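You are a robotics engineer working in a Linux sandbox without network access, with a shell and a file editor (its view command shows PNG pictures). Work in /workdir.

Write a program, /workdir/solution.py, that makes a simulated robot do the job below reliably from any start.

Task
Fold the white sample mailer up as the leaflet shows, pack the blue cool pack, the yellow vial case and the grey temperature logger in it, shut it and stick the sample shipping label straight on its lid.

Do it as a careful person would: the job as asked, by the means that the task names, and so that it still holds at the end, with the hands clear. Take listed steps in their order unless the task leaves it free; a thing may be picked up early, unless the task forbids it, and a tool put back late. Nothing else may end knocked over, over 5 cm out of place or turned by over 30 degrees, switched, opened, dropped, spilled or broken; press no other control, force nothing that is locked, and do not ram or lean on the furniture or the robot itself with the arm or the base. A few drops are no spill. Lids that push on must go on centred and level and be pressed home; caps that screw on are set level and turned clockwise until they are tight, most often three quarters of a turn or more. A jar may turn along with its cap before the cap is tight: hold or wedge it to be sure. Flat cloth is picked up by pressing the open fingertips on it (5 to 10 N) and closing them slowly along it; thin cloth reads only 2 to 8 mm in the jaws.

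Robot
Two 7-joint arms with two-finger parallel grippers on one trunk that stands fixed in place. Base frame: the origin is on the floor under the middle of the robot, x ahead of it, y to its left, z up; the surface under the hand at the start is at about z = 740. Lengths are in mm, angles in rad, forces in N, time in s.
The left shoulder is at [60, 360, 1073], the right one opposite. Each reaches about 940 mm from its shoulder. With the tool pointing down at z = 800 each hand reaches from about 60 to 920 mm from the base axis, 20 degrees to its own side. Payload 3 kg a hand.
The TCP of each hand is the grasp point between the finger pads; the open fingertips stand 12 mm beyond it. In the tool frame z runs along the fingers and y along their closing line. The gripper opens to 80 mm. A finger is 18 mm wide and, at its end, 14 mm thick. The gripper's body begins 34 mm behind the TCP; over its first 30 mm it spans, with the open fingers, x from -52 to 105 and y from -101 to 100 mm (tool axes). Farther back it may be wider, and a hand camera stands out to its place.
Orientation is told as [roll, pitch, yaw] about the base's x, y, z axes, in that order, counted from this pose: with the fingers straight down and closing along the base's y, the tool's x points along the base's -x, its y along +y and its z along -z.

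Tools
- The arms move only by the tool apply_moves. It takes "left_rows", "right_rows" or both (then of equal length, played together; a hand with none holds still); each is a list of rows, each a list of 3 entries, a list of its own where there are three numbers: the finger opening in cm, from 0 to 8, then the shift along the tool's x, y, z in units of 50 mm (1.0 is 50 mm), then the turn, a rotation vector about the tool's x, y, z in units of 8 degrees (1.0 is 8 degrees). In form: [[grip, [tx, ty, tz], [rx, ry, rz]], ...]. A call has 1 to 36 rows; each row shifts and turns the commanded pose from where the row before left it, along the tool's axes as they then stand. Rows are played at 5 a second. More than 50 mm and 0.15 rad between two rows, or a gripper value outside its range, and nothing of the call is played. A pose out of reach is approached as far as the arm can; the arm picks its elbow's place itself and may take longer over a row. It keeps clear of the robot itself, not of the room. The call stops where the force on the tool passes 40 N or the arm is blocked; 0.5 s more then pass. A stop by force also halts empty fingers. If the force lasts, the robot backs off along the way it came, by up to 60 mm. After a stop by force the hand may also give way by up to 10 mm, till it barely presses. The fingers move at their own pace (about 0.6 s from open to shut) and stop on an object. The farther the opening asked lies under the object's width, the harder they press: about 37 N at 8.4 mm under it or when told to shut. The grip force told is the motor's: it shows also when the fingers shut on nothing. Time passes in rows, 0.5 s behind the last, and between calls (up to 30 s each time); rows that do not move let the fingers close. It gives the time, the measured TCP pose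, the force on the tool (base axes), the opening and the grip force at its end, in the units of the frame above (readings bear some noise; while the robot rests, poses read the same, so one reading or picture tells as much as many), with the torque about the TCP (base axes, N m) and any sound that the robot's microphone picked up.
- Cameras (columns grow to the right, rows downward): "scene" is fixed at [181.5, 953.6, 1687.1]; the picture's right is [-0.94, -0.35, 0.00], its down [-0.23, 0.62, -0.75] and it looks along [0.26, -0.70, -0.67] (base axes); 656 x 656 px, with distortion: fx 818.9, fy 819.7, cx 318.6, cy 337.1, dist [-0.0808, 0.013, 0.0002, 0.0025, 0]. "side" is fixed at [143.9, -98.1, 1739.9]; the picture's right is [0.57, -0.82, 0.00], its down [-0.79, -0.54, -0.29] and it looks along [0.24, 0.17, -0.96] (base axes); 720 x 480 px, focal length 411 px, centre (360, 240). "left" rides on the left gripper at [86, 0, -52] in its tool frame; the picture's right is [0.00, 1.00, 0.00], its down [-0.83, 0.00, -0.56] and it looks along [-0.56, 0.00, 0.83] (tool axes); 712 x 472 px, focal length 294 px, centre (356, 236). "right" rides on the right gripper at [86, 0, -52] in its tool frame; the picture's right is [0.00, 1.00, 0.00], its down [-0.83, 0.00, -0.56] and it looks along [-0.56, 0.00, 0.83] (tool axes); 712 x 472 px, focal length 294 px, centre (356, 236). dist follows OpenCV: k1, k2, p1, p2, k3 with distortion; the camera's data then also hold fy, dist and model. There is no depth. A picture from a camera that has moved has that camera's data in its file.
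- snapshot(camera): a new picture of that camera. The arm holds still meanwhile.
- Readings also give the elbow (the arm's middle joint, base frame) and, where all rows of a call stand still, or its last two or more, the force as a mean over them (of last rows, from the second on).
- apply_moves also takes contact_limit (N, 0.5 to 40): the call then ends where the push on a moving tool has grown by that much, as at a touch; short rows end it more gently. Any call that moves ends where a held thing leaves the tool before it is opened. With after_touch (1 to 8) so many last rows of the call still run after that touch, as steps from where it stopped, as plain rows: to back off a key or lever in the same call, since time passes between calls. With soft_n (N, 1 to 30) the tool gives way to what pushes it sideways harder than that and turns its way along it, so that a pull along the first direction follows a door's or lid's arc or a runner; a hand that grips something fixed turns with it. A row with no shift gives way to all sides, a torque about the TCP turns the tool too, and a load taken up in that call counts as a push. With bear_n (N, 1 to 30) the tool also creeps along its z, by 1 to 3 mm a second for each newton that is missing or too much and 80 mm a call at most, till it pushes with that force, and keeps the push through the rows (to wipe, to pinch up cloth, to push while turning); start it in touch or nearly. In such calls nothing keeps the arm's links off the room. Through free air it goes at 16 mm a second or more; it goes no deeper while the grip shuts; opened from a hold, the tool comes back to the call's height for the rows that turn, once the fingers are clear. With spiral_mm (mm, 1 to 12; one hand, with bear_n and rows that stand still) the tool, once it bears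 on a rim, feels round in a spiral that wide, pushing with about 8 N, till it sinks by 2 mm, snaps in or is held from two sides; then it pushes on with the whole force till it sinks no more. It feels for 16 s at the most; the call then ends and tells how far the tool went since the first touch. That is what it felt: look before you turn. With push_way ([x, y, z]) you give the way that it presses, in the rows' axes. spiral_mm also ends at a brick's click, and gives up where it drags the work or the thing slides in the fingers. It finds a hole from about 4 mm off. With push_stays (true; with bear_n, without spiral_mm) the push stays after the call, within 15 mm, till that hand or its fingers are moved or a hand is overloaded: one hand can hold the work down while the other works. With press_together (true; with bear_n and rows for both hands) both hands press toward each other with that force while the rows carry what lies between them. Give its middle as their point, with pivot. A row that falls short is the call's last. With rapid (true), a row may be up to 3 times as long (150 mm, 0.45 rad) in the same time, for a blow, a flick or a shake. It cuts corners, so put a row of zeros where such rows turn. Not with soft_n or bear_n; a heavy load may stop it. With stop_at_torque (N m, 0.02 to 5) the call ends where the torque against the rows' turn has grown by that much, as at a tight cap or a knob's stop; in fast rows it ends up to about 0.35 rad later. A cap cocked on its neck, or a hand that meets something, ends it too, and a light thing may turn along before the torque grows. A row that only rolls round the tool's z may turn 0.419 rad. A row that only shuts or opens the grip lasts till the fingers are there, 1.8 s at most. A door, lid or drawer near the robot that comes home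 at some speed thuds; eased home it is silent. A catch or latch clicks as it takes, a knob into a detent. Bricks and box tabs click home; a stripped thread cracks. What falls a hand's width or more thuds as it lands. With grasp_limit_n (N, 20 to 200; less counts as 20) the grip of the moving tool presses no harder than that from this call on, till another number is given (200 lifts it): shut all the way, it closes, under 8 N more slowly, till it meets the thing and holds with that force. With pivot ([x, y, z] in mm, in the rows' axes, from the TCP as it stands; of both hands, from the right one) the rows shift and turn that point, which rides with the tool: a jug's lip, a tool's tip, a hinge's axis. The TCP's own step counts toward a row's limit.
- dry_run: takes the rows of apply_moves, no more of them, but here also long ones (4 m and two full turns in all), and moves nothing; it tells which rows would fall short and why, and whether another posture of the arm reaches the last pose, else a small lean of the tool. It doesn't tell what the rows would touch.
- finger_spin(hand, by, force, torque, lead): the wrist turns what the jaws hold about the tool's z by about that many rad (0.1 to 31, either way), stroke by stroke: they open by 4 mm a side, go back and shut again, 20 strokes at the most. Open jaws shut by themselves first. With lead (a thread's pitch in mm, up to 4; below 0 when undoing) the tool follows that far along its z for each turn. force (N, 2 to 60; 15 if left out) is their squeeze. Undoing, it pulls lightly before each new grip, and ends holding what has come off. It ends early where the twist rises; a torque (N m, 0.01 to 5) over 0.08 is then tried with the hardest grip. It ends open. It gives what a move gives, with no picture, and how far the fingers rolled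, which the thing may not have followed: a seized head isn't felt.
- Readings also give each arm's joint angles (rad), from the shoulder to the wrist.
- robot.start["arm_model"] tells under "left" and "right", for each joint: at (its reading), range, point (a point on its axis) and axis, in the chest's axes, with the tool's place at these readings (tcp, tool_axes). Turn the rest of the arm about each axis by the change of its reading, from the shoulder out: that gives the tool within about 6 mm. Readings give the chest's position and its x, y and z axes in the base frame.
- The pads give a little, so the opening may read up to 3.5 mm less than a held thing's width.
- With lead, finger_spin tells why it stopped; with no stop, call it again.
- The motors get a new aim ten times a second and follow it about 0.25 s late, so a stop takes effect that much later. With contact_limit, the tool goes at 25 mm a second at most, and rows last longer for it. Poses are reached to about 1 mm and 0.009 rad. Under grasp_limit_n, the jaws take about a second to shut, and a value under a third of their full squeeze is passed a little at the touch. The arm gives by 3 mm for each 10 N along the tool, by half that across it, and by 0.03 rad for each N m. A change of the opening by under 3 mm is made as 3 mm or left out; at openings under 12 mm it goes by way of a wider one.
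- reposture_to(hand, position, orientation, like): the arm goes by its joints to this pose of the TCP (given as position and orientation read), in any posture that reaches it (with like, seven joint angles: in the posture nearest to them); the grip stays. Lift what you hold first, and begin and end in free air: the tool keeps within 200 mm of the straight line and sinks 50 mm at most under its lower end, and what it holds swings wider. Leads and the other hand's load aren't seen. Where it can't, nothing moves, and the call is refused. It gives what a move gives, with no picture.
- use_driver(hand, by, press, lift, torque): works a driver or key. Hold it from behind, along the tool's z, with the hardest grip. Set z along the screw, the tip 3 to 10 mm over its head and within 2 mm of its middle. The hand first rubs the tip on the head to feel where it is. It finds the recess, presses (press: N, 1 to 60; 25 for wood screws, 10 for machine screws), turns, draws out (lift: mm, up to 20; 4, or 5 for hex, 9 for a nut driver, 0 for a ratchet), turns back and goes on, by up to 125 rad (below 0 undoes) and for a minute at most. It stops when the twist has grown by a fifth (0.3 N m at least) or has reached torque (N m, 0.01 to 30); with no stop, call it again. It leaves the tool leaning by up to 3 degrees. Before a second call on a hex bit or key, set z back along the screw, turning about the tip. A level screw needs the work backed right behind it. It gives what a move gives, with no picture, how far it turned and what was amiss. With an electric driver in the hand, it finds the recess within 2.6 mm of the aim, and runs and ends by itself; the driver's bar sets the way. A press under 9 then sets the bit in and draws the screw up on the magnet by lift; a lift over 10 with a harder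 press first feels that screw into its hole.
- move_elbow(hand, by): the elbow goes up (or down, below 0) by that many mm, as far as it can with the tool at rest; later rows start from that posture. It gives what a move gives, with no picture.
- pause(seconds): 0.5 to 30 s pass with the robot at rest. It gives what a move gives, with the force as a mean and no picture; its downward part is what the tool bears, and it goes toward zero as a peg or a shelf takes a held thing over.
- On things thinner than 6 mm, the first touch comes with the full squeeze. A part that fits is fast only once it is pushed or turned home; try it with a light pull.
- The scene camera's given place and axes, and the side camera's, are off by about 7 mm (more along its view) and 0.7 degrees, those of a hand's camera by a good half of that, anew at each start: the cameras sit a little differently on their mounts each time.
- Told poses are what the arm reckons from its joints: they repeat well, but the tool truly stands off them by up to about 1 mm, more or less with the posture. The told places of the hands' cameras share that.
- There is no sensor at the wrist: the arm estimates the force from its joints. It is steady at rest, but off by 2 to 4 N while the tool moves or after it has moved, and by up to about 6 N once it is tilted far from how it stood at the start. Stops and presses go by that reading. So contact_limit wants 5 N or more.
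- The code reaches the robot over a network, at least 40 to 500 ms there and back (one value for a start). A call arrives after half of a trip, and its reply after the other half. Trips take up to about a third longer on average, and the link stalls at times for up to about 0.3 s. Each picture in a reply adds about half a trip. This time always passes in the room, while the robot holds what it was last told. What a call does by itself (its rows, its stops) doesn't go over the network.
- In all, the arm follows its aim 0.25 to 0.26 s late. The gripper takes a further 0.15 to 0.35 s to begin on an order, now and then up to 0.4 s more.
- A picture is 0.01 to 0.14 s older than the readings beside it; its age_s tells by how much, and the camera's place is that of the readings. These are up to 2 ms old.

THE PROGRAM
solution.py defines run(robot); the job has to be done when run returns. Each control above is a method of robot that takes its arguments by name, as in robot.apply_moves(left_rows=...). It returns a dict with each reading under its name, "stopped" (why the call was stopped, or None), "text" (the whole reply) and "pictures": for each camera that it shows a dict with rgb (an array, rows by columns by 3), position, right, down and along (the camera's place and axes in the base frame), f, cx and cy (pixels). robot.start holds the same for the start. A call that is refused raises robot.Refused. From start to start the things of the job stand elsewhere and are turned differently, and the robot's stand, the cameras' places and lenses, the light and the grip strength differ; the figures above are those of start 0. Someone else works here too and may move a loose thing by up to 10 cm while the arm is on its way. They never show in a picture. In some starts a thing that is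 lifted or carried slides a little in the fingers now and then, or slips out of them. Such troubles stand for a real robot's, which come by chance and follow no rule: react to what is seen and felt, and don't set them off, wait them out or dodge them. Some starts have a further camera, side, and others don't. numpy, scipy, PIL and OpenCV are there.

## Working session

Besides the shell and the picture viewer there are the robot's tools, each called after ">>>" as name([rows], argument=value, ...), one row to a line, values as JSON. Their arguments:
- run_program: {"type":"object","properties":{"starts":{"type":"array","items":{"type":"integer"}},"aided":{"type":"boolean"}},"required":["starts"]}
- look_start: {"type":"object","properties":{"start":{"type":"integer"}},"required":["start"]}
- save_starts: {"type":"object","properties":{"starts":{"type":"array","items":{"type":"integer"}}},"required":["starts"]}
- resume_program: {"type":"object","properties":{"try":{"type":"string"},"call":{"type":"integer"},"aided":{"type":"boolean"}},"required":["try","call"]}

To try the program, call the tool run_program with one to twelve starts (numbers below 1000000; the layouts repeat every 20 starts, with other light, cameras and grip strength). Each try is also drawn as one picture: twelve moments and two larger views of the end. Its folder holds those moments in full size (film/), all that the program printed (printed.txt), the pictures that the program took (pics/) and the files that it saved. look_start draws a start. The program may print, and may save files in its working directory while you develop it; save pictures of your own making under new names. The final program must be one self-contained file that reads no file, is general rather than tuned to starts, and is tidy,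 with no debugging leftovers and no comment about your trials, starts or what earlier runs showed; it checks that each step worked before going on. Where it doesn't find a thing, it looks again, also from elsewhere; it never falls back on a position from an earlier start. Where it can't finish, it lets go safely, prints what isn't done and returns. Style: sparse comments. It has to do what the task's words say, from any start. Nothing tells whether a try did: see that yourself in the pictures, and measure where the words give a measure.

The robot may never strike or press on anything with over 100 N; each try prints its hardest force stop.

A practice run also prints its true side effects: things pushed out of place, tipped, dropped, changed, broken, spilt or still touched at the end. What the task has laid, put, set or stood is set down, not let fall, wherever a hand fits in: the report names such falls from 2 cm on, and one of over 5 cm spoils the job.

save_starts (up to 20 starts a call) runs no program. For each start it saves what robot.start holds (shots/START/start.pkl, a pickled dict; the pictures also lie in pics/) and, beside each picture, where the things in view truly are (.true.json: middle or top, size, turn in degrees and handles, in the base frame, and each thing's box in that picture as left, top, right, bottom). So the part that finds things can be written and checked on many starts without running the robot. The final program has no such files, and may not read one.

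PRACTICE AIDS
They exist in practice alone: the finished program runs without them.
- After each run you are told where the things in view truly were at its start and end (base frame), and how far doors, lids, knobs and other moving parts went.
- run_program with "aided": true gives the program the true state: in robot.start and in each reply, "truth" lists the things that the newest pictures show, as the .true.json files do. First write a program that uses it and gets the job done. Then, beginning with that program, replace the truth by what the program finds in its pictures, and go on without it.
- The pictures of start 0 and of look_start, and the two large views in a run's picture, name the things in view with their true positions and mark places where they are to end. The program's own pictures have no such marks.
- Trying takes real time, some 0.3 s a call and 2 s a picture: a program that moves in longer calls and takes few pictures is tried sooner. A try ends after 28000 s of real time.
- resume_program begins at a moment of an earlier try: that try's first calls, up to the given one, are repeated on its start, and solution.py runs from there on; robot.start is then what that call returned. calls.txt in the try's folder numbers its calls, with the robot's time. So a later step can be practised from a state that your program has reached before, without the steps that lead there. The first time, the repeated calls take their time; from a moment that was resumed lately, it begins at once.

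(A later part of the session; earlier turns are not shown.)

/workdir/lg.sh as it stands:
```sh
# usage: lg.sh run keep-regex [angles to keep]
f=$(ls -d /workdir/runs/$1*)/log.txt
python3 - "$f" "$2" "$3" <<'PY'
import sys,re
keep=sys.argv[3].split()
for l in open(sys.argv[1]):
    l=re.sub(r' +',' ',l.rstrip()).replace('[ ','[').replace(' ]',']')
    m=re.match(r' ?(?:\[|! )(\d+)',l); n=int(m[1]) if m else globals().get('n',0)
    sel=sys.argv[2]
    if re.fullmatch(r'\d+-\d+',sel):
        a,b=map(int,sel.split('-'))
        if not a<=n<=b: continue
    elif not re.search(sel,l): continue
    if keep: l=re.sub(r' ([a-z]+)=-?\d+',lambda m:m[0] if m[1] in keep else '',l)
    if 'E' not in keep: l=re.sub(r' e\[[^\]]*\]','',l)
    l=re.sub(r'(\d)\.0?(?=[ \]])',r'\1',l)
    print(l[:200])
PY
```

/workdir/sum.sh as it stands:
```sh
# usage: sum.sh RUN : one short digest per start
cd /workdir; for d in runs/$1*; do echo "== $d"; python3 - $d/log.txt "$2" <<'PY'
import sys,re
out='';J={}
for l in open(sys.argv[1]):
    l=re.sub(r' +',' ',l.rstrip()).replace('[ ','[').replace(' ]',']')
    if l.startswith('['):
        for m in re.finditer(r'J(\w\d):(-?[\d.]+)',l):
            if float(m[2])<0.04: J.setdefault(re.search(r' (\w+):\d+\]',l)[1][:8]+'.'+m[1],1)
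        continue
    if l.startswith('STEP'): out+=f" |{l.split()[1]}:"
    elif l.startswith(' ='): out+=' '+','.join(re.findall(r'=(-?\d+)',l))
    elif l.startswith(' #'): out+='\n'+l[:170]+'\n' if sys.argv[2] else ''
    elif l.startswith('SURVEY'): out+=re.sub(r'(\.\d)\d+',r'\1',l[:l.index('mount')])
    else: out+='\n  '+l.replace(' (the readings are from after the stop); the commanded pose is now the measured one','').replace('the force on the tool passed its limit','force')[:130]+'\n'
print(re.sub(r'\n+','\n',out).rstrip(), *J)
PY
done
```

>>> run_program(starts=[12,0,3,7,11,4], aided=true)

```text
start 12: the program ran to its end; ended at 228 s after 100 calls; force stops 0; side effects: none; picture: runs/058_start12/film.png
truly, at the start (base frame, mm): white sample mailer middle [388.0, -9.0, 741.0], turned -87.0 degrees; blue cool pack middle [393.0, 365.0, 748.0], turned -131.0 degrees; white sample mailer inside top [392.0, -9.0, 743.0], turned -87.0 degrees; yellow vial case middle [517.0, 300.0, 749.0], turned 43.0 degrees; grey temperature logger middle [356.0, -286.0, 748.0], turned -38.0 degrees; sample shipping label middle [507.0, -257.0, 815.0], turned -81.0 degrees; label feeder middle [549.0, -250.0, 777.0], turned -81.0 degrees; mailer leaflet middle [791.0, 142.0, 873.0], turned -92.0 degrees; white sample mailer right lid wing middle [563.0, -104.0, 741.0], turned to 0.0 degrees (shut 90.0, open 0.0); white sample mailer right back ear middle [478.0, -120.0, 741.0], turned to 0.0 degrees (shut 90.0, open 0.0); white sample mailer right inner wall middle [397.0, -195.0, 741.0], turned to 0.0 degrees (shut 90.0, open 0.0); white sample mailer right wall top middle [395.0, -164.0, 741.0], turned to 0.0 degrees (shut 90.0, open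 0.0); white sample mailer right outer wall middle [394.0, -131.0, 741.0], turned to -0.0 degrees (shut 90.0, open 0.0); white sample mailer left lid wing middle [553.0, 102.0, 741.0], turned to 0.0 degrees (shut 90.0, open 0.0); white sample mailer lid middle [557.0, -1.0, 741.0], turned to -0.0 degrees (shut 90.0, open 0.0); white sample mailer left back ear middle [466.0, 110.0, 741.0], turned to 0.0 degrees (shut 90.0, open 0.0)
truly, at the end (base frame, mm): white sample mailer middle [344.0, 70.0, 742.0], turned -89.0 degrees; blue cool pack middle [393.0, 477.0, 748.0], turned -131.0 degrees; white sample mailer inside top [348.0, 70.0, 743.0], turned -89.0 degrees; yellow vial case middle [616.0, 440.0, 749.0], turned 43.0 degrees; grey temperature logger middle [356.0, -286.0, 748.0], turned -38.0 degrees; sample shipping label middle [507.0, -257.0, 815.0], turned -81.0 degrees; white sample mailer left back ear middle [427.0, 186.0, 742.0], turned to 0.0 degrees (shut 90.0, open 0.0); white sample mailer right back ear middle [430.0, -43.0, 742.0], turned to 0.0 degrees (shut 90.0, open 0.0); white sample mailer left outer wall middle [342.0, 193.0, 742.0], turned to 0.0 degrees (shut 90.0, open 0.0); white sample mailer left wall top middle [342.0, 225.0, 742.0], turned to 0.0 degrees (shut 90.0, open 0.0); white sample mailer right wall top middle [346.0, -85.0, 742.0], turned to 0.0 degrees (shut 90.0, open 0.0); white sample mailer right outer wall middle [346.0, -52.0, 742.0], turned to 0.0 degrees (shut 90.0, open 0.0); white sample mailer left inner wall middle [341.0, 257.0, 742.0], turned to 0.0 degrees (shut 90.0, open 0.0); white sample mailer right inner wall middle [347.0, -117.0, 742.0], turned to 0.0 degrees (shut 90.0, open 0.0); white sample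 mailer left lid wing middle [513.0, 176.0, 742.0], turned to 0.0 degrees (shut 90.0, open 0.0); white sample mailer right lid wing middle [516.0, -31.0, 742.0], turned to 0.0 degrees (shut 90.0, open 0.0)
truly, parts that move: white sample mailer right lid wing turns from 90 (shut) to 0 (open) degrees: 0 at the start, 0 to 0 on the way, 0 at the end; white sample mailer right back ear turns from 90 (shut) to 0 (open) degrees: 0 at the start, 0 to 0 on the way, 0 at the end; white sample mailer right inner wall turns from 90 (shut) to 0 (open) degrees: 0 at the start, 0 to 0 on the way, 0 at the end; white sample mailer right wall top turns from 90 (shut) to 0 (open) degrees: 0 at the start, 0 to 0 on the way, 0 at the end; white sample mailer right outer wall turns from 90 (shut) to 0 (open) degrees: -0 at the start, -0 to -0 on the way, 0 at the end; white sample mailer left lid wing turns from 90 (shut) to 0 (open) degrees: 0 at the start, 0 to 0 on the way, 0 at the end; white sample mailer lid turns from 90 (shut) to 0 (open) degrees: -0 at the start, -0 to -0 on the way, -0 at the end; white sample mailer left back ear turns from 90 (shut) to 0 (open) degrees: 0 at the start, 0 to 0.1 on the way, 0 at the end
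GIVEUP folding the front wall folding the front wall failed 4 times

start 0: the program ran to its end; ended at 696 s after 329 calls; force stops 0; side effects: none; picture: runs/058_start0/film.png
truly, at the start (base frame, mm): white sample mailer middle [464.0, 91.0, 741.0], turned 158.0 degrees; blue cool pack middle [446.0, 342.0, 748.0], turned -174.0 degrees; white sample mailer inside top [462.0, 88.0, 743.0], turned 158.0 degrees; yellow vial case middle [625.0, 240.0, 749.0], turned 18.0 degrees; grey temperature logger middle [388.0, -285.0, 748.0], turned -81.0 degrees; sample shipping label middle [551.0, -265.0, 815.0], turned -123.0 degrees; white sample mailer right front ear middle [389.0, 212.0, 741.0], turned to -0.0 degrees (shut 90.0, open 0.0); white sample mailer front wall middle [496.0, 170.0, 741.0], turned to 0.0 degrees (shut 90.0, open 0.0); label feeder middle [587.0, -289.0, 777.0], turned -123.0 degrees; white sample mailer left lid wing middle [496.0, -105.0, 741.0], turned to 0.0 degrees (shut 90.0, open 0.0); white sample mailer right outer wall middle [350.0, 137.0, 741.0], turned to -0.0 degrees (shut 90.0, open 0.0); white sample mailer left back ear middle [539.0, -30.0, 741.0], turned to 0.0 degrees (shut 90.0, open 0.0); white sample mailer right wall top middle [320.0, 149.0, 741.0], turned to -0.0 degrees (shut 90.0, open 0.0); white sample mailer right inner wall middle [291.0, 161.0, 741.0], turned to -0.0 degrees (shut 90.0, open 0.0); white sample mailer left front ear middle [602.0, 127.0, 741.0], turned to -0.0 degrees (shut 90.0, open 0.0); white sample mailer left inner wall middle [637.0, 22.0, 741.0], turned to 0.0 degrees (shut 90.0, open 0.0)
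truly, at the end (base frame, mm): white sample mailer middle [494.0, 145.0, 741.0], turned -94.0 degrees; blue cool pack middle [443.0, 439.0, 748.0], turned -174.0 degrees; white sample mailer inside top [498.0, 145.0, 743.0], turned -94.0 degrees; yellow vial case middle [667.0, 344.0, 749.0], turned 15.0 degrees; grey temperature logger middle [366.0, -320.0, 748.0], turned -81.0 degrees; sample shipping label middle [551.0, -265.0, 815.0], turned -123.0 degrees; white sample mailer left lid wing middle [562.0, 244.0, 855.0], turned to 1.3 degrees (shut 90.0, open 0.0); white sample mailer right lid wing middle [548.0, 38.0, 855.0], turned to 0.0 degrees (shut 90.0, open 0.0); white sample mailer right wall top middle [488.0, 55.0, 800.0], turned to 87.2 degrees (shut 90.0, open 0.0); white sample mailer tuck flap middle [558.0, 141.0, 935.0], turned to -0.0 degrees (shut 90.0, open 0.0); white sample mailer left inner wall middle [506.0, 318.0, 789.0], turned to 1.3 degrees (shut 90.0, open 0.0); white sample mailer left wall top middle [504.0, 291.0, 772.0], turned to 1.2 degrees (shut 90.0, open 0.0); white sample mailer lid middle [555.0, 141.0, 854.0], turned to 0.0 degrees (shut 90.0, open 0.0); white sample mailer right outer wall middle [487.0, 52.0, 771.0], turned to 89.5 degrees (shut 90.0, open 0.0); white sample mailer left front ear middle [469.0, 239.0, 769.0], turned to 86.0 degrees (shut 90.0, open 0.0); white sample mailer right inner wall middle [488.0, 59.0, 771.0], turned to 92.1 degrees (shut 90.0, open 0.0)
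truly, parts that move: white sample mailer right front ear turns from 90 (shut) to 0 (open) degrees: -0 at the start, -0.8 to 146.9 on the way, 89.5 at the end; white sample mailer front wall turns from 90 (shut) to 0 (open) degrees: 0 at the start, 0 to 134.6 on the way, 90.4 at the end; white sample mailer left lid wing turns from 90 (shut) to 0 (open) degrees: 0 at the start, 0 to 6.4 on the way, 1.3 at the end; white sample mailer right outer wall turns from 90 (shut) to 0 (open) degrees: -0 at the start, -0 to 90.4 on the way, 89.5 at the end; white sample mailer left back ear turns from 90 (shut) to 0 (open) degrees: 0 at the start, -2.4 to 144.1 on the way, 72.6 at the end; white sample mailer right wall top turns from 90 (shut) to 0 (open) degrees: -0 at the start, -0.2 to 87.3 on the way, 87.2 at the end; white sample mailer right inner wall turns from 90 (shut) to 0 (open) degrees: -0 at the start, -0 to 108.5 on the way, 92.1 at the end; white sample mailer left front ear turns from 90 (shut) to 0 (open) degrees: -0 at the start, -0.8 to 147.2 on the way, 86 at the end
GIVEUP creasing the left wall creasing the left wall failed 4 times

start 3: the program ran to its end; ended at 865 s after 372 calls; force stops 4, the hardest at 40 N; side effects: none; picture: runs/058_start3/film.png
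truly, at the start (base frame, mm): white sample mailer middle [574.0, -62.0, 741.0], turned -72.0 degrees; blue cool pack middle [537.0, 258.0, 748.0], turned -130.0 degrees; white sample mailer inside top [578.0, -61.0, 743.0], turned -72.0 degrees; yellow vial case middle [781.0, 265.0, 749.0], turned 170.0 degrees; grey temperature logger middle [543.0, -330.0, 748.0], turned -169.0 degrees; sample shipping label middle [709.0, -341.0, 815.0], turned -67.0 degrees; white sample mailer left lid wing middle [703.0, 90.0, 741.0], turned to 0.0 degrees (shut 90.0, open 0.0); white sample mailer left back ear middle [618.0, 74.0, 741.0], turned to 0.0 degrees (shut 90.0, open 0.0); white sample mailer right front ear middle [531.0, -197.0, 741.0], turned to -0.0 degrees (shut 90.0, open 0.0); white sample mailer left inner wall middle [515.0, 115.0, 741.0], turned to 0.0 degrees (shut 90.0, open 0.0); white sample mailer left wall top middle [525.0, 85.0, 741.0], turned to 0.0 degrees (shut 90.0, open 0.0); white sample mailer right inner wall middle [633.0, -239.0, 741.0], turned to 0.0 degrees (shut 90.0, open 0.0); white sample mailer right wall top middle [623.0, -209.0, 741.0], turned to 0.0 degrees (shut 90.0, open 0.0); white sample mailer right outer wall middle [613.0, -178.0, 741.0], turned to -0.0 degrees (shut 90.0, open 0.0); white sample mailer left outer wall middle [536.0, 54.0, 741.0], turned to -0.0 degrees (shut 90.0, open 0.0); white sample mailer lid middle [735.0, -8.0, 741.0], turned to -0.0 degrees (shut 90.0, open 0.0)
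truly, at the end (base frame, mm): white sample mailer middle [542.0, 66.0, 741.0], turned -91.0 degrees; blue cool pack middle [534.0, 378.0, 748.0], turned -130.0 degrees; white sample mailer inside top [546.0, 66.0, 743.0], turned -91.0 degrees; yellow vial case middle [775.0, 279.0, 749.0], turned 171.0 degrees; grey temperature logger middle [543.0, -330.0, 748.0], turned -169.0 degrees; sample shipping label middle [709.0, -341.0, 815.0], turned -67.0 degrees; white sample mailer left lid wing middle [602.0, 168.0, 855.0], turned to 1.3 degrees (shut 90.0, open 0.0); white sample mailer right lid wing middle [598.0, -39.0, 855.0], turned to 0.1 degrees (shut 90.0, open 0.0); white sample mailer tuck flap middle [601.0, 65.0, 935.0], turned to -0.0 degrees (shut 90.0, open 0.0); white sample mailer right wall top middle [540.0, -24.0, 800.0], turned to 89.7 degrees (shut 90.0, open 0.0); white sample mailer left inner wall middle [546.0, 239.0, 789.0], turned to 1.3 degrees (shut 90.0, open 0.0); white sample mailer left wall top middle [545.0, 212.0, 772.0], turned to 1.2 degrees (shut 90.0, open 0.0); white sample mailer lid middle [600.0, 65.0, 854.0], turned to -0.5 degrees (shut 90.0, open 0.0); white sample mailer right outer wall middle [540.0, -28.0, 771.0], turned to 89.5 degrees (shut 90.0, open 0.0); white sample mailer left front ear middle [512.0, 159.0, 769.0], turned to 84.0 degrees (shut 90.0, open 0.0); white sample mailer right front ear middle [509.0, -24.0, 769.0], turned to 89.5 degrees (shut 90.0, open 0.0)
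truly, parts that move: white sample mailer left lid wing turns from 90 (shut) to 0 (open) degrees: 0 at the start, 0 to 5.6 on the way, 1.3 at the end; white sample mailer left back ear turns from 90 (shut) to 0 (open) degrees: 0 at the start, -1.7 to 147.6 on the way, 87.3 at the end; white sample mailer right front ear turns from 90 (shut) to 0 (open) degrees: -0 at the start, -0 to 145.2 on the way, 89.5 at the end; white sample mailer left inner wall turns from 90 (shut) to 0 (open) degrees: 0 at the start, 0 to 1.3 on the way, 1.3 at the end; white sample mailer left wall top turns from 90 (shut) to 0 (open) degrees: 0 at the start, 0 to 1.2 on the way, 1.2 at the end; white sample mailer right inner wall turns from 90 (shut) to 0 (open) degrees: 0 at the start, 0 to 103.9 on the way, 89.6 at the end; white sample mailer right wall top turns from 90 (shut) to 0 (open) degrees: 0 at the start, -0.2 to 99.2 on the way, 89.7 at the end; white sample mailer right outer wall turns from 90 (shut) to 0 (open) degrees: -0 at the start, -0 to 90.4 on the way, 89.5 at the end
GIVEUP creasing the left wall creasing the left wall failed 4 times

start 7: the program ran to its end; ended at 250 s after 145 calls; force stops 0; side effects: none; picture: runs/058_start7/film.png
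truly, at the start (base frame, mm): white sample mailer middle [423.0, -65.0, 741.0], turned -65.0 degrees; blue cool pack middle [331.0, 261.0, 748.0], turned 144.0 degrees; white sample mailer inside top [427.0, -63.0, 743.0], turned -65.0 degrees; yellow vial case middle [623.0, 226.0, 749.0], turned -119.0 degrees; grey temperature logger middle [459.0, -360.0, 748.0], turned 134.0 degrees; sample shipping label middle [585.0, -297.0, 815.0], turned -121.0 degrees; label feeder middle [622.0, -319.0, 777.0], turned -121.0 degrees; white sample mailer right inner wall middle [503.0, -233.0, 741.0], turned to 0.0 degrees (shut 90.0, open 0.0); white sample mailer right wall top middle [490.0, -205.0, 741.0], turned to 0.0 degrees (shut 90.0, open 0.0); white sample mailer right outer wall middle [476.0, -176.0, 741.0], turned to -0.0 degrees (shut 90.0, open 0.0); white sample mailer right back ear middle [549.0, -132.0, 741.0], turned to 0.0 degrees (shut 90.0, open 0.0); white sample mailer right front ear middle [397.0, -205.0, 741.0], turned to -0.0 degrees (shut 90.0, open 0.0); white sample mailer right lid wing middle [622.0, -85.0, 741.0], turned to 0.0 degrees (shut 90.0, open 0.0); white sample mailer left lid wing middle [533.0, 101.0, 741.0], turned to 0.0 degrees (shut 90.0, open 0.0); mailer leaflet middle [794.0, -6.0, 873.0], turned -91.0 degrees; white sample mailer tuck flap middle [649.0, 42.0, 741.0], turned to -0.0 degrees (shut 90.0, open 0.0)
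truly, at the end (base frame, mm): white sample mailer middle [347.0, 40.0, 742.0], turned -89.0 degrees; blue cool pack middle [315.0, 341.0, 748.0], turned 144.0 degrees; white sample mailer inside top [351.0, 40.0, 743.0], turned -89.0 degrees; yellow vial case middle [637.0, 360.0, 749.0], turned -119.0 degrees; grey temperature logger middle [437.0, -340.0, 748.0], turned 135.0 degrees; sample shipping label middle [585.0, -297.0, 815.0], turned -121.0 degrees; white sample mailer left back ear middle [430.0, 156.0, 742.0], turned to 0.1 degrees (shut 90.0, open 0.0); white sample mailer right back ear middle [433.0, -74.0, 742.0], turned to 0.0 degrees (shut 90.0, open 0.0); white sample mailer left outer wall middle [346.0, 163.0, 742.0], turned to -0.0 degrees (shut 90.0, open 0.0); white sample mailer left wall top middle [345.0, 195.0, 742.0], turned to 0.0 degrees (shut 90.0, open 0.0); white sample mailer right wall top middle [349.0, -115.0, 742.0], turned to 0.0 degrees (shut 90.0, open 0.0); white sample mailer right outer wall middle [348.0, -82.0, 742.0], turned to 0.0 degrees (shut 90.0, open 0.0); white sample mailer left inner wall middle [345.0, 227.0, 742.0], turned to 0.0 degrees (shut 90.0, open 0.0); white sample mailer right inner wall middle [349.0, -146.0, 742.0], turned to 0.0 degrees (shut 90.0, open 0.0); white sample mailer left lid wing middle [516.0, 145.0, 742.0], turned to 0.0 degrees (shut 90.0, open 0.0); white sample mailer right lid wing middle [519.0, -61.0, 742.0], turned to 0.0 degrees (shut 90.0, open 0.0)
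truly, parts that move: white sample mailer right inner wall turns from 90 (shut) to 0 (open) degrees: 0 at the start, 0 to 0 on the way, 0 at the end; white sample mailer right wall top turns from 90 (shut) to 0 (open) degrees: 0 at the start, 0 to 0 on the way, 0 at the end; white sample mailer right outer wall turns from 90 (shut) to 0 (open) degrees: -0 at the start, -0 to -0 on the way, 0 at the end; white sample mailer right back ear turns from 90 (shut) to 0 (open) degrees: 0 at the start, 0 to 0 on the way, 0 at the end; white sample mailer right front ear turns from 90 (shut) to 0 (open) degrees: -0 at the start, -0 to 0.1 on the way, 0.1 at the end; white sample mailer right lid wing turns from 90 (shut) to 0 (open) degrees: 0 at the start, 0 to 0 on the way, 0 at the end; white sample mailer left lid wing turns from 90 (shut) to 0 (open) degrees: 0 at the start, 0 to 0 on the way, 0 at the end; white sample mailer tuck flap turns from 90 (shut) to 0 (open) degrees: -0 at the start, -0 to -0 on the way, -0 at the end
GIVEUP folding the front wall folding the front wall failed 4 times

start 11: the program ran to its end; ended at 713 s after 338 calls; force stops 4, the hardest at 44 N; side effects: none; picture: runs/058_start11/film.png
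truly, at the start (base frame, mm): white sample mailer middle [461.0, -40.0, 741.0], turned -95.0 degrees; blue cool pack middle [453.0, 276.0, 748.0], turned -2.0 degrees; white sample mailer inside top [465.0, -40.0, 743.0], turned -95.0 degrees; yellow vial case middle [680.0, 150.0, 749.0], turned -160.0 degrees; grey temperature logger middle [466.0, -414.0, 748.0], turned 57.0 degrees; sample shipping label middle [649.0, -354.0, 815.0], turned -106.0 degrees; white sample mailer left back ear middle [553.0, 68.0, 741.0], turned to 0.0 degrees (shut 90.0, open 0.0); white sample mailer left lid wing middle [639.0, 50.0, 741.0], turned to 0.0 degrees (shut 90.0, open 0.0); white sample mailer left inner wall middle [475.0, 146.0, 741.0], turned to 0.0 degrees (shut 90.0, open 0.0); white sample mailer left wall top middle [473.0, 115.0, 741.0], turned to 0.0 degrees (shut 90.0, open 0.0); white sample mailer left outer wall middle [470.0, 82.0, 741.0], turned to -0.0 degrees (shut 90.0, open 0.0); label feeder middle [690.0, -366.0, 777.0], turned -106.0 degrees; white sample mailer right inner wall middle [446.0, -226.0, 741.0], turned to 0.0 degrees (shut 90.0, open 0.0); white sample mailer right wall top middle [448.0, -194.0, 741.0], turned to 0.0 degrees (shut 90.0, open 0.0); white sample mailer right back ear middle [535.0, -161.0, 741.0], turned to 0.0 degrees (shut 90.0, open 0.0); white sample mailer lid middle [630.0, -53.0, 741.0], turned to -0.0 degrees (shut 90.0, open 0.0)
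truly, at the end (base frame, mm): white sample mailer middle [513.0, 30.0, 741.0], turned -90.0 degrees; blue cool pack middle [459.0, 319.0, 748.0], turned -2.0 degrees; white sample mailer inside top [517.0, 30.0, 743.0], turned -90.0 degrees; yellow vial case middle [696.0, 299.0, 749.0], turned -160.0 degrees; grey temperature logger middle [466.0, -414.0, 748.0], turned 57.0 degrees; sample shipping label middle [649.0, -354.0, 815.0], turned -106.0 degrees; white sample mailer right lid wing middle [570.0, -74.0, 855.0], turned to -1.4 degrees (shut 90.0, open 0.0); white sample mailer left lid wing middle [571.0, 133.0, 855.0], turned to -0.0 degrees (shut 90.0, open 0.0); white sample mailer tuck flap middle [571.0, 29.0, 935.0], turned to -0.0 degrees (shut 90.0, open 0.0); white sample mailer right wall top middle [513.0, -60.0, 800.0], turned to 89.2 degrees (shut 90.0, open 0.0); white sample mailer left inner wall middle [514.0, 203.0, 790.0], turned to 1.3 degrees (shut 90.0, open 0.0); white sample mailer left wall top middle [514.0, 176.0, 773.0], turned to 1.2 degrees (shut 90.0, open 0.0); white sample mailer lid middle [570.0, 29.0, 854.0], turned to -0.4 degrees (shut 90.0, open 0.0); white sample mailer right outer wall middle [513.0, -64.0, 771.0], turned to 89.5 degrees (shut 90.0, open 0.0); white sample mailer right inner wall middle [513.0, -57.0, 771.0], turned to 90.1 degrees (shut 90.0, open 0.0); white sample mailer right front ear middle [481.0, -60.0, 769.0], turned to 89.5 degrees (shut 90.0, open 0.0)
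truly, parts that move: white sample mailer left back ear turns from 90 (shut) to 0 (open) degrees: 0 at the start, -1.8 to 146.7 on the way, 86.8 at the end; white sample mailer left lid wing turns from 90 (shut) to 0 (open) degrees: 0 at the start, -0.1 to 5.3 on the way, -0 at the end; white sample mailer left inner wall turns from 90 (shut) to 0 (open) degrees: 0 at the start, 0 to 1.3 on the way, 1.3 at the end; white sample mailer left wall top turns from 90 (shut) to 0 (open) degrees: 0 at the start, 0 to 1.2 on the way, 1.2 at the end; white sample mailer left outer wall turns from 90 (shut) to 0 (open) degrees: -0 at the start, -0 to 3.1 on the way, 0.7 at the end; white sample mailer right inner wall turns from 90 (shut) to 0 (open) degrees: 0 at the start, -1.1 to 109.2 on the way, 90.1 at the end; white sample mailer right wall top turns from 90 (shut) to 0 (open) degrees: 0 at the start, -1.6 to 98.9 on the way, 89.2 at the end; white sample mailer right back ear turns from 90 (shut) to 0 (open) degrees: 0 at the start, -1.8 to 145.2 on the way, 89.5 at the end
GIVEUP creasing the left wall creasing the left wall failed 4 times

start 4: the program ran to its end; ended at 470 s after 309 calls; force stops 0; side effects: none; picture: runs/058_start4/film.png
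truly, at the start (base frame, mm): white sample mailer middle [574.0, 122.0, 741.0], turned -81.0 degrees; blue cool pack middle [521.0, 375.0, 748.0], turned -79.0 degrees; white sample mailer inside top [578.0, 123.0, 743.0], turned -81.0 degrees; yellow vial case middle [676.0, 420.0, 749.0], turned -104.0 degrees; grey temperature logger middle [626.0, -238.0, 748.0], turned 97.0 degrees; sample shipping label middle [699.0, -197.0, 815.0], turned -102.0 degrees; white sample mailer left front ear middle [472.0, 222.0, 741.0], turned to -0.0 degrees (shut 90.0, open 0.0); white sample mailer left inner wall middle [544.0, 307.0, 741.0], turned to -0.0 degrees (shut 90.0, open 0.0); white sample mailer left wall top middle [549.0, 275.0, 741.0], turned to -0.0 degrees (shut 90.0, open 0.0); white sample mailer left outer wall middle [554.0, 243.0, 741.0], turned to -0.0 degrees (shut 90.0, open 0.0); label feeder middle [741.0, -206.0, 777.0], turned -102.0 degrees; white sample mailer left back ear middle [639.0, 249.0, 741.0], turned to 0.0 degrees (shut 90.0, open 0.0); white sample mailer right inner wall middle [603.0, -62.0, 741.0], turned to 0.0 degrees (shut 90.0, open 0.0); white sample mailer front wall middle [490.0, 109.0, 741.0], turned to 0.0 degrees (shut 90.0, open 0.0); white sample mailer right wall top middle [598.0, -30.0, 741.0], turned to 0.0 degrees (shut 90.0, open 0.0); white sample mailer right outer wall middle [593.0, 2.0, 741.0], turned to -0.0 degrees (shut 90.0, open 0.0)
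truly, at the end (base frame, mm): white sample mailer middle [510.0, 114.0, 743.0], turned -90.0 degrees; blue cool pack middle [765.0, 418.0, 748.0], turned -79.0 degrees; white sample mailer inside top [514.0, 114.0, 745.0], turned -90.0 degrees; yellow vial case middle [666.0, 480.0, 749.0], turned -104.0 degrees; grey temperature logger middle [628.0, -319.0, 748.0], turned 96.0 degrees; sample shipping label middle [699.0, -197.0, 815.0], turned -102.0 degrees; white sample mailer left front ear middle [445.0, 229.0, 771.0], turned to 0.0 degrees (shut 90.0, open 0.0); white sample mailer right front ear middle [445.0, 0.0, 771.0], turned to 0.1 degrees (shut 90.0, open 0.0); white sample mailer left wall top middle [511.0, 269.0, 744.0], turned to 0.0 degrees (shut 90.0, open 0.0); white sample mailer left outer wall middle [510.0, 237.0, 743.0], turned to 0.4 degrees (shut 90.0, open 0.0); white sample mailer right wall top middle [510.0, -41.0, 744.0], turned to -0.0 degrees (shut 90.0, open 0.0); white sample mailer right outer wall middle [510.0, -8.0, 743.0], turned to 0.4 degrees (shut 90.0, open 0.0); white sample mailer left inner wall middle [511.0, 301.0, 744.0], turned to -0.0 degrees (shut 90.0, open 0.0); white sample mailer right inner wall middle [510.0, -72.0, 744.0], turned to -0.0 degrees (shut 90.0, open 0.0); white sample mailer left back ear middle [593.0, 229.0, 749.0], turned to 0.3 degrees (shut 90.0, open 0.0); white sample mailer front wall middle [445.0, 114.0, 772.0], turned to 70.0 degrees (shut 90.0, open 0.0)
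truly, parts that move: white sample mailer left front ear turns from 90 (shut) to 0 (open) degrees: -0 at the start, -0 to -0 on the way, 0 at the end; white sample mailer left inner wall turns from 90 (shut) to 0 (open) degrees: -0 at the start, -0 to -0 on the way, -0 at the end; white sample mailer left wall top turns from 90 (shut) to 0 (open) degrees: -0 at the start, -0 to -0 on the way, 0 at the end; white sample mailer left outer wall turns from 90 (shut) to 0 (open) degrees: -0 at the start, -0 to 0.8 on the way, 0.4 at the end; white sample mailer left back ear turns from 90 (shut) to 0 (open) degrees: 0 at the start, -0.4 to 0.5 on the way, 0.3 at the end; white sample mailer right inner wall turns from 90 (shut) to 0 (open) degrees: 0 at the start, 0 to 0 on the way, -0 at the end; white sample mailer front wall turns from 90 (shut) to 0 (open) degrees: 0 at the start, 0 to 133.2 on the way, 70 at the end; white sample mailer right wall top turns from 90 (shut) to 0 (open) degrees: 0 at the start, 0 to 0 on the way, -0 at the end
GIVEUP creasing the back wall creasing the back wall failed 4 times
```

```bash
cd /workdir; bash sum.sh 058 1
```

```text
== runs/058_start0
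SURVEY 301.5 [464.2 91.9 158.] start [394.6 40. -90.] home [484.6 140. -90.]  |0:
 # after cool pack: [-709.4 155.5 8.] y-92 t0 vial case: [-579.2 362.3 9.] y99 t0 logger: [31.4 -26.8 8.] y1 t0 label: [2.8 164.1 75.] y-41 t0
 |1:    79 |2: 79,39 |3: 78,1,-0 |4: 79
   ! 150 left hand OOR: row 25 (row 25: the arm would meet the other arm; short by 5.0 mm and 0.0 rad)
  folding the left ears: out of reach
 79,76,71,-1 79,75,71,86 |5: 79,73,85,86 |6: 78,72,22 |7:
   ! 259 stopped in row 7 (right hand): the held thing left the tool; the commanded pose is now the measured one
   ! 266 heard: click, click
 91,88,90,87,92 |8: 91,88,1 91,88,1 91,88,1 90,88,1
  GIVEUP creasing the left wall creasing the left wall failed 4 times
== runs/058_start11
SURVEY 350.7 [460.5 -39.3 -94.4] start [443.8 0. -90.] home [513.8 25. -90.]  |0:
 # after cool pack: [-148.1 234.7 8.] y-22 t0 vial case: [67.2 133.7 9.] y180 t0 logger: [-395.9 -455.1 8.] y37 t0 label: [-203.5 -462.4 75.] y-126 t0
 |1: 
   ! 51 stopped in row 9 (right hand): force at 40 N
  placing the blank: stopped in row 9 (right hand): force at 40 N
   ! 55 stopped in row 2 (left hand): force at 41 N
   ! 64 stopped in row 2 (right hand): force at 40 N
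   78 |2: 79,39 |3: 78,1,-0 |4: 78 78,73,87,85 |5: 78,73,86,86 |6: 78,72,28 |7:
   ! 209 stopped in row 14 (right hand): force at 44 N
  locking the right wall: stopped in row 14 (right hand): force at 44 N
 66,78,28,-2,-1
   ! 262 heard: click, click
 88,90,90,89,90 |8: 88 90,90,1 90,90,1 90,90,1 90,90,1
  GIVEUP creasing the left wall creasing the left wall failed 4 times __init__.r1 lift_bac.r1 release.r1
== runs/058_start12
SURVEY 250.9 [387.8 -8.8 -87.1] start [344. 70. -90.] home [444. 160. -90.]  |0:
 # after cool pack: [80.1 72.8 8.] y180 t0 vial case: [198.2 -119.9 9.] y-6 t0 logger: [-520.7 -399.1 8.] y-87 t0 label: [-399.8 -494.2 75.] y-130 t0
 |1:  
   ! 58 right hand OOR: row 20 (row 20: the arm would meet the robot's body; short by 4.0 mm and 0.122 rad)
  folding the front wall: out of reach
   ! 61 right hand OOR: row 1 (row 1: the arm would meet the robot's body; short by 5.0 mm and 0.14 rad)
 0
   ! 69 right hand OOR: row 20 (row 20: the arm would meet the robot's body; short by 4.0 mm and 0.122 rad)
  folding the front wall: out of reach
   ! 72 right hand OOR: row 1 (row 1: the arm would meet the robot's body; short by 4.0 mm and 0.14 rad)
 0
   ! 80 right hand OOR: row 20 (row 20: the arm would meet the robot's body; short by 4.0 mm and 0.122 rad)
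  folding the front wall: out of reach
   ! 83 right hand OOR: row 1 (row 1: the arm would meet the robot's body; short by 2.0 mm and 0.07 rad)
 0
   ! 91 right hand OOR: row 20 (row 20: the arm would meet the robot's body; short by 4.0 mm and 0.122 rad)
  folding the front wall: out of reach
   ! 94 right hand OOR: row 1 (row 1: the arm would meet the robot's body; short by 2.0 mm and 0.07 rad)
 0
  GIVEUP folding the front wall folding the front wall failed 4 times fold_fro.r1 back_out.r1 retreat.r1
== runs/058_start3
SURVEY 449.9 [574. -62.5 -71.5] start [542.9 0. -90.] home [542.9 65. -90.]  |0:
 # after cool pack: [87.8 78.8 8.] y-180 t0 vial case: [167. -169.4 9.] y121 t0 logger: [-448.6 -383.5 8.] y141 t0 label: [-350.2 -517.6 75.] y-117 t0
 |1:  
   ! 64 stopped in row 6 (left hand): force at 40 N
  folding the front wall: stopped in row 6 (left hand): force at 40 N
   ! 80 right hand OOR: row 2 (row 2: the arm would meet the other arm; short by 7.0 mm and 0.0 rad)
   ! 81 right hand OOR: row 1 (row 1: the arm would meet the other arm; short by 8.0 mm and 0.017 rad)
   ! 83 right hand OOR: row 1 (row 1: the arm would meet the other arm; short by 8.0 mm and 0.0 rad)
   ! 84 right hand OOR: row 1 (row 1: the arm would meet the other arm; short by 18.0 mm and 0.0 rad)
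 1
   ! 104 stopped in row 30 (left hand): force at 40 N
  folding the front wall: stopped in row 30 (left hand): force at 40 N
   ! 130 right hand OOR: row 2 (row 2: the arm would meet the other arm; short by 5.0 mm and 0.0 rad)
   ! 131 right hand OOR: row 1 (row 1: the arm would meet the other arm; short by 8.0 mm and 0.0 rad)
   ! 133 right hand OOR: row 1 (row 1: the arm would meet the other arm; short by 8.0 mm and 0.0 rad)
   ! 134 right hand OOR: row 1 (row 1: the arm would meet the other arm; short by 18.0 mm and 0.0 rad)
 64
   ! 154 stopped in row 26 (left hand): force at 40 N
  folding the front wall: stopped in row 26 (left hand): force at 40 N
   ! 157 stopped in row 1 (left hand): force at 40 N
 69 |2: 69 69,40 |3: 78,1,0 |4: 69 69,72,87,84 |5: 69,72,87,86 |6: 68,72,24 |7:
   ! 299 stopped in row 11 (right hand): the held thing left the tool; the commanded pose is now the measured one
   ! 302 stopped in row 7 (right hand): the held thing left the tool; the commanded pose is now the measured one
   ! 309 heard: click, click
 89,90,90,90,90 |8: 90,90,1 90,90,1 90,90,1 90,90,1
  GIVEUP creasing the left wall creasing the left wall failed 4 times back_out.r6
== runs/058_start4
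SURVEY 400.8 [573.4 122.7 -80.9] start [493.9 115. -90.] home [553.9 180. -90.]  |0:
 # after cool pack: [641.7 -195.5 8.] y-174 t0 vial case: [711.8 -102.1 9.] y161 t0 logger: [-81.2 3.1 8.] y1 t0 label: [34.4 -77.9 75.] y163 t0
 |1:  
   ! 81 right hand OOR: row 12 (row 12: the arm would meet the other arm; short by 7.0 mm and 0.035 rad)
  folding the front wall: out of reach
   ! 82 right hand OOR: row 1 (row 1: the arm would meet the other arm; short by 10.0 mm and 0.035 rad)
   ! 84 right hand OOR: row 1 (row 1: the arm would meet the other arm; short by 7.0 mm and 0.0 rad)
   ! 85 right hand OOR: row 1 (row 1: the arm would meet the other arm; short by 17.0 mm and 0.0 rad)
 79 |2:
   ! 106 right hand OOR: row 17 (row 17: the arm would meet the other arm; short by 6.0 mm and 0.035 rad)
  creasing the back wall: out of reach
 78,15
   ! 159 right hand OOR: row 18 (row 18: the arm would meet the other arm; short by 8.0 mm and 0.035 rad)
  creasing the back wall: out of reach
 74,17
   ! 212 right hand OOR: row 18 (row 18: the arm would meet the other arm; short by 8.0 mm and 0.035 rad)
  creasing the back wall: out of reach
 72,18
   ! 265 right hand OOR: row 18 (row 18: the arm would meet the other arm; short by 7.0 mm and 0.035 rad)
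  creasing the back wall: out of reach
 70,18
  GIVEUP creasing the back wall creasing the back wall failed 4 times
== runs/058_start7
SURVEY 252.3 [424. -65.6 -64.5] start [345.4 40. -90.] home [465.4 75. -90.]  |0:
   ! 24 stopped in row 7 (left hand): the force on the tool changed by as much as was asked; the commanded pose now lies on the row'
  clearing the bench: stopped in row 7 (left hand): the force on the tool changed by as much as was asked; the commanded pose now li
   ! 48 stopped in row 2 (left hand): the force on the tool changed by as much as was asked; the commanded pose now lies on the row'
 # after cool pack: [583.9 -413. 8.] y7 t0 vial case: [361.9 -647. 9.] y104 t0 logger: [29.2 0.5 8.] y-2 t0 label: [-49.4 -132.1 75.] y102 t0
 |1:   
   ! 103 right hand OOR: row 20 (row 20: the arm would meet the robot's body; short by 4.0 mm and 0.122 rad)
  folding the front wall: out of reach
   ! 106 right hand OOR: row 1 (row 1: the arm would meet the robot's body; short by 3.0 mm and 0.122 rad)
 -0
   ! 114 right hand OOR: row 20 (row 20: the arm would meet the robot's body; short by 4.0 mm and 0.122 rad)
  folding the front wall: out of reach
   ! 117 right hand OOR: row 1 (row 1: the arm would meet the robot's body; short by 2.0 mm and 0.07 rad)
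 -0
   ! 125 right hand OOR: row 20 (row 20: the arm would meet the robot's body; short by 4.0 mm and 0.122 rad)
  folding the front wall: out of reach
   ! 128 right hand OOR: row 1 (row 1: the arm would meet the robot's body; short by 2.0 mm and 0.07 rad)
 -0
   ! 136 right hand OOR: row 20 (row 20: the arm would meet the robot's body; short by 4.0 mm and 0.122 rad)
  folding the front wall: out of reach
   ! 139 right hand OOR: row 1 (row 1: the arm would meet the robot's body; short by 4.0 mm and 0.14 rad)
 -0
  GIVEUP folding the front wall folding the front wall failed 4 times fold_fro.r1 back_out.r1 retreat.r1
```

```bash
cd /workdir && ./lg.sh 058_start3 60-66 "fw bw E"; ./lg.sh 058_start3 100-106 "fw bw"; ./lg.sh 058_start3 153-157 "fw bw"; echo; ./lg.sh 058_start4 80-81 "fw bw";  ./lg.sh 058_start4 105-106 "fw bw"; echo;  ./lg.sh 058_start0 149-150 "lbe lfe"; echo; ./lg.sh 058_start11 46-52 "fw";  ./lg.sh 058_start11 200-210 "fw bw rfe rbe row rwt riw"; echo; ./lg.sh 058_start7 23-25 x;  ./lg.sh 058_start7 101-103 x
```

```text
[61 hold_down:803] l[-25 9.5 23.5] e[-0 -0.1 -0.3] F[0 0 1] g80 | box [0 0 2] y0 t0
[62 hold_down:804] l[-24.6 10.3 17.4] e[0.4 0.7 0.6] F[0 -1 2] g80 | box [0 0 1] y0 t0
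[63 bear:265] l[-24.3 10.8 17] e[0.7 1.2 0.2] F[-5 -8 22] g80 | box [1 -0 1] y0 t0
 ! 64 stopped in row 6 (left hand): the force on the tool passed its limit at 40 N
[64 fold_front:865] r[45.2 -112.4 -5.9] e[1.2 -72.1 -36.4] F[0 -3 2] g0 | box [1 2 3] y0 t1 bw=1 fw=4
[65 bear:265] l[-23.5 12.8 16.8] e[0.2 0.3 -1.4] F[-6 -7 21] g80 | box [1.1 3 1] y0 t0 fw=6
folding the front wall: stopped in row 6 (left hand): the force on the tool passed its limit at 40 N (the readings are from after the stop); the commanded pose is now the measured one
[66 back_out:248] l[-23.3 13.3 16.8] e[0.2 0.5 0] F[-5 -6 20] g80 r[43.3 -113.4 -2.3] e[-0.7 -0.5 -0.5] F[1 -4 1] g0 | box [2.1 3 1] y0 t0 fw=8
[101 hold_down:803] l[-25 10.7 23.8] F[0 -1 2] g80 | box [0 0 2] y0 t0 fw=1
[102 hold_down:804] l[-24.5 10.5 17.3] F[0 -1 3] g80 | box [0 0 1] y0 t0 fw=1
[103 bear:265] l[-23.8 11.8 16.8] F[-3 -7 22] g80 | box [0 1 1] y0 t0 fw=1
 ! 104 stopped in row 30 (left hand): the force on the tool passed its limit at 40 N
[104 fold_front:865] Jr6:0.07 r[44 -43.6 34.8] F[-2 -2 8] g0 | box [0.2 9 1] y2 t0 fw=120
[105 bear:265] l[-22.9 16 16.8] F[-4 -5 23] g80 Jr6:0.07 r[44 -43.6 34.5] F[-1 -1 8] g0 | box [1.2 11 1] y2 t0 fw=118
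folding the front wall: stopped in row 30 (left hand): the force on the tool passed its limit at 40 N (the readings are from after the stop); the commanded pose is now the measured one
[106 back_out:248] l[-22.9 16 16.8] F[-4 -5 23] g80 Jr6:0.08 r[43.8 -44.1 33] F[-2 -1 9] g0 | box [1.2 11 1] y2 t0 fw=119
[153 bear:265] l[-23.9 11.1 16.9] F[-3 -6 22] g80 | box [0 0 1] y0 t0 fw=64
 ! 154 stopped in row 26 (left hand): the force on the tool passed its limit at 40 N
[154 fold_front:865] Jr6:0.04 r[43.5 -46.8 34.7] F[-3 -3 6] g0 | box [0.2 4 1] y1 t0 fw=124
[155 bear:265] l[-22.9 14.3 17] F[-4 -9 23] g80 Jr6:0.04 r[43.8 -47.2 34.9] F[-2 -3 6] g0 | box [0.3 5 1] y1 t0 fw=122
folding the front wall: stopped in row 26 (left hand): the force on the tool passed its limit at 40 N (the readings are from after the stop); the commanded pose is now the measured one
[156 back_out:248] l[-22.7 14.8 17.1] F[-3 -7 22] g80 Jr6:0.03 r[44 -44.4 33.7] F[-2 -3 6] g0 | box [1.3 5.9 1] y1 t0 fw=126
 ! 157 stopped in row 1 (left hand): the force on the tool passed its limit at 40 N
[157 back_out:248] Jr6:0.05 r[43.7 -52.4 36.1] F[-1 -1 3] g0 | box [1 19 2] y2 t0 fw=90

[80 fold_front:866] l[-24 12.7 17.5] F[1 -1 21] g80 r[43.2 -43 32.9] F[1 -6 4] g0 | box [1.1 4 1] y1 t0 fw=133
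 ! 81 right hand OOR: row 12 (row 12: the arm would meet the other arm; short by 7 mm and 0.035 rad)
[81 fold_front:867] l[-24 12.7 17.5] F[0 -1 22] g80 r[86.9 -88.6 79.2] F[-1 0 0] g0 | box [1.1 4 1] y1 t0 fw=79
folding the front wall: out of reach
[105 bear:265] l[-78.7 103.1 17.6] F[-2 -7 16] g0 | box [-1 0 2] y0 t0 fw=78
 ! 106 right hand OOR: row 17 (row 17: the arm would meet the other arm; short by 6 mm and 0.035 rad)
[106 lift_back:883] l[-78.6 104.6 18.6] F[-2 -3 16] g0 r[59 9.4 135] F[4 -3 2] g3 | box [0.8 23 51] y1 t49 bw=43 fw=69
creasing the back wall: out of reach

[149 fold_ears:938] l[-135.2 126.7 25.9] F[0 -1 4] g80 r[60.1 -56.3 48.3] F[0 -2 9] g3 | box [0 0 1] y0 t0 lbe=7
 ! 150 left hand OOR: row 25 (row 25: the arm would meet the other arm; short by 5 mm and 0 rad)
[150 fold_ears:939] l[-129.1 17.1 39.7] F[-3 0 -2] g80 r[60.2 -56.2 48.2] F[-1 -2 10] g3 | box [0 1 1] y0 t0 lbe=116
folding the left ears: out of reach

[48 slide_blank:779] l[-160.3 -70.7 20.5] F[1 0 0] g0 r[161.9 71.5 20.8] F[2 1 1] g0 | box [0 0 1] y0 t0
[49 slide_blank:780] l[-160.1 -70.5 15] F[0 -1 6] g0 r[161 71.2 15.2] F[3 -1 6] g0 | box [0 0 1] y0 t0
[50 slide_blank:781] l[-155 -65.9 14.9] F[-1 -3 7] g0 r[155.3 66.2 15.3] F[5 4 4] g0 | box [0.9 1.1 2] y0 t0
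 ! 51 stopped in row 9 (right hand): the force on the tool passed its limit at 40 N
[51 slide_blank:783] l[-189.6 -96.2 14.7] F[-4 -2 4] g0 r[113.7 55.7 15.6] F[6 0 1] g0 | box [-38.8 -15.4 2] y2 t0
placing the blank: stopped in row 9 (right hand): the force on the tool passed its limit at 40 N (the readings are from after the stop); the commanded pose is now the measured one
[52 back_out:248] l[-189.7 -95.7 14.8] F[-6 -5 6] g0 r[112.9 55.9 15.4] F[7 0 3] g0 | box [-38.8 -15.4 2] y2 t0
[201 roll_side:989] r[278 -18.1 222.5] F[1 1 -1] g80 | box [0 0 1] y0 t0 fw=78 riw=1
[202 hold_ears:968] l[-93.6 -0.3 90.3] F[0 0 -2] g80 | box [5 -1 1] y-1 t0 bw=72 fw=78
[203 hold_ears:970] l[-95.4 0.8 70.5] F[0 -2 11] g80 | box [5 -1 1] y-1 t0 bw=72 fw=78
[204 hold_ears:971] l[-95.4 0.3 64.6] F[1 0 11] g44 | box [4 1 1] y-1 t0 bw=92 fw=92
[205 bear:265] l[-95.4 0.3 64.5] F[-1 -1 12] g44 | box [4 1 1] y-1 t0 bw=92 fw=92
[206 roll_side:992] l[-95.4 0.3 64.4] F[-1 -1 15] g44 r[268.9 -6.5 134.4] F[3 0 1] g80 | box [4 1 1] y-1 t0 bw=92 fw=92 riw=1
[207 roll_side:994] l[-95.3 0.4 64.5] F[0 -1 12] g44 r[269.3 -7.9 43.5] F[2 1 1] g80 | box [4 1 1] y-1 t0 bw=92 fw=92 riw=1 rwt=1
[208 roll_side:995] l[-105.6 4.9 64.1] F[-16 8 13] g44 r[156.5 -7.9 122.2] F[28 -2 7] g76 | box [-19 2 6] y-1 t3 bw=92 fw=89 riw=10 rwt=10
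 ! 209 stopped in row 14 (right hand): the force on the tool passed its limit at 44 N
[209 roll_side:996] l[-97.7 2.1 64.4] F[1 -2 8] g43 r[99.1 -0.1 100.1] F[0 -1 0] g80 | box [-13 -2 1] y-1 t0 rbe=86 rfe=86 riw=-1 row=28 rwt=-2
[210 bear:265] l[-97 2 63.7] F[-1 -2 14] g43 | box [-13 -2 1] y-1 t0 rbe=86 rfe=86 riw=-1 row=28 rwt=-2
locking the right wall: stopped in row 14 (right hand): the force on the tool passed its limit at 44 N (the readings are from after the stop); the commanded pose is now the measured one

[23 take:1070] l[12.9 -0.6 52.9] F[0 0 0] g72 | box [265.4 -208.1 1] y-28.7 t0
 ! 24 stopped in row 7 (left hand): the force on the tool changed by as much as was asked; the commanded pose now lies on the row's line, as far along as the tool got
[24 take:1071] l[6.4 0.6 27.2] F[1 -1 1] g72 | box [265.4 -208.1 1] y-28.7 t0
clearing the bench: stopped in row 7 (left hand): the force on the tool changed by as much as was asked; the commanded pose now lies on the row's line, as far along as the tool got
[25 back_out:248] l[5.4 -0.5 26.8] F[1 -1 9] g72 | box [265.4 -208.1 1] y-28.7 t0
[102 fold_front:859] l[-169.4 30.5 181.7] F[-1 -1 -1] g80 r[199.8 -19.2 182.2] F[-1 2 1] g0 | box [0 0 2] y0 t0
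 ! 103 right hand OOR: row 20 (row 20: the arm would meet the robot's body; short by 4 mm and 0.122 rad)
[103 fold_front:863] r[44.1 -118.7 -19.3] F[-4 -1 2] g0 | box [0 0 2] y0 t0
folding the front wall: out of reach
```

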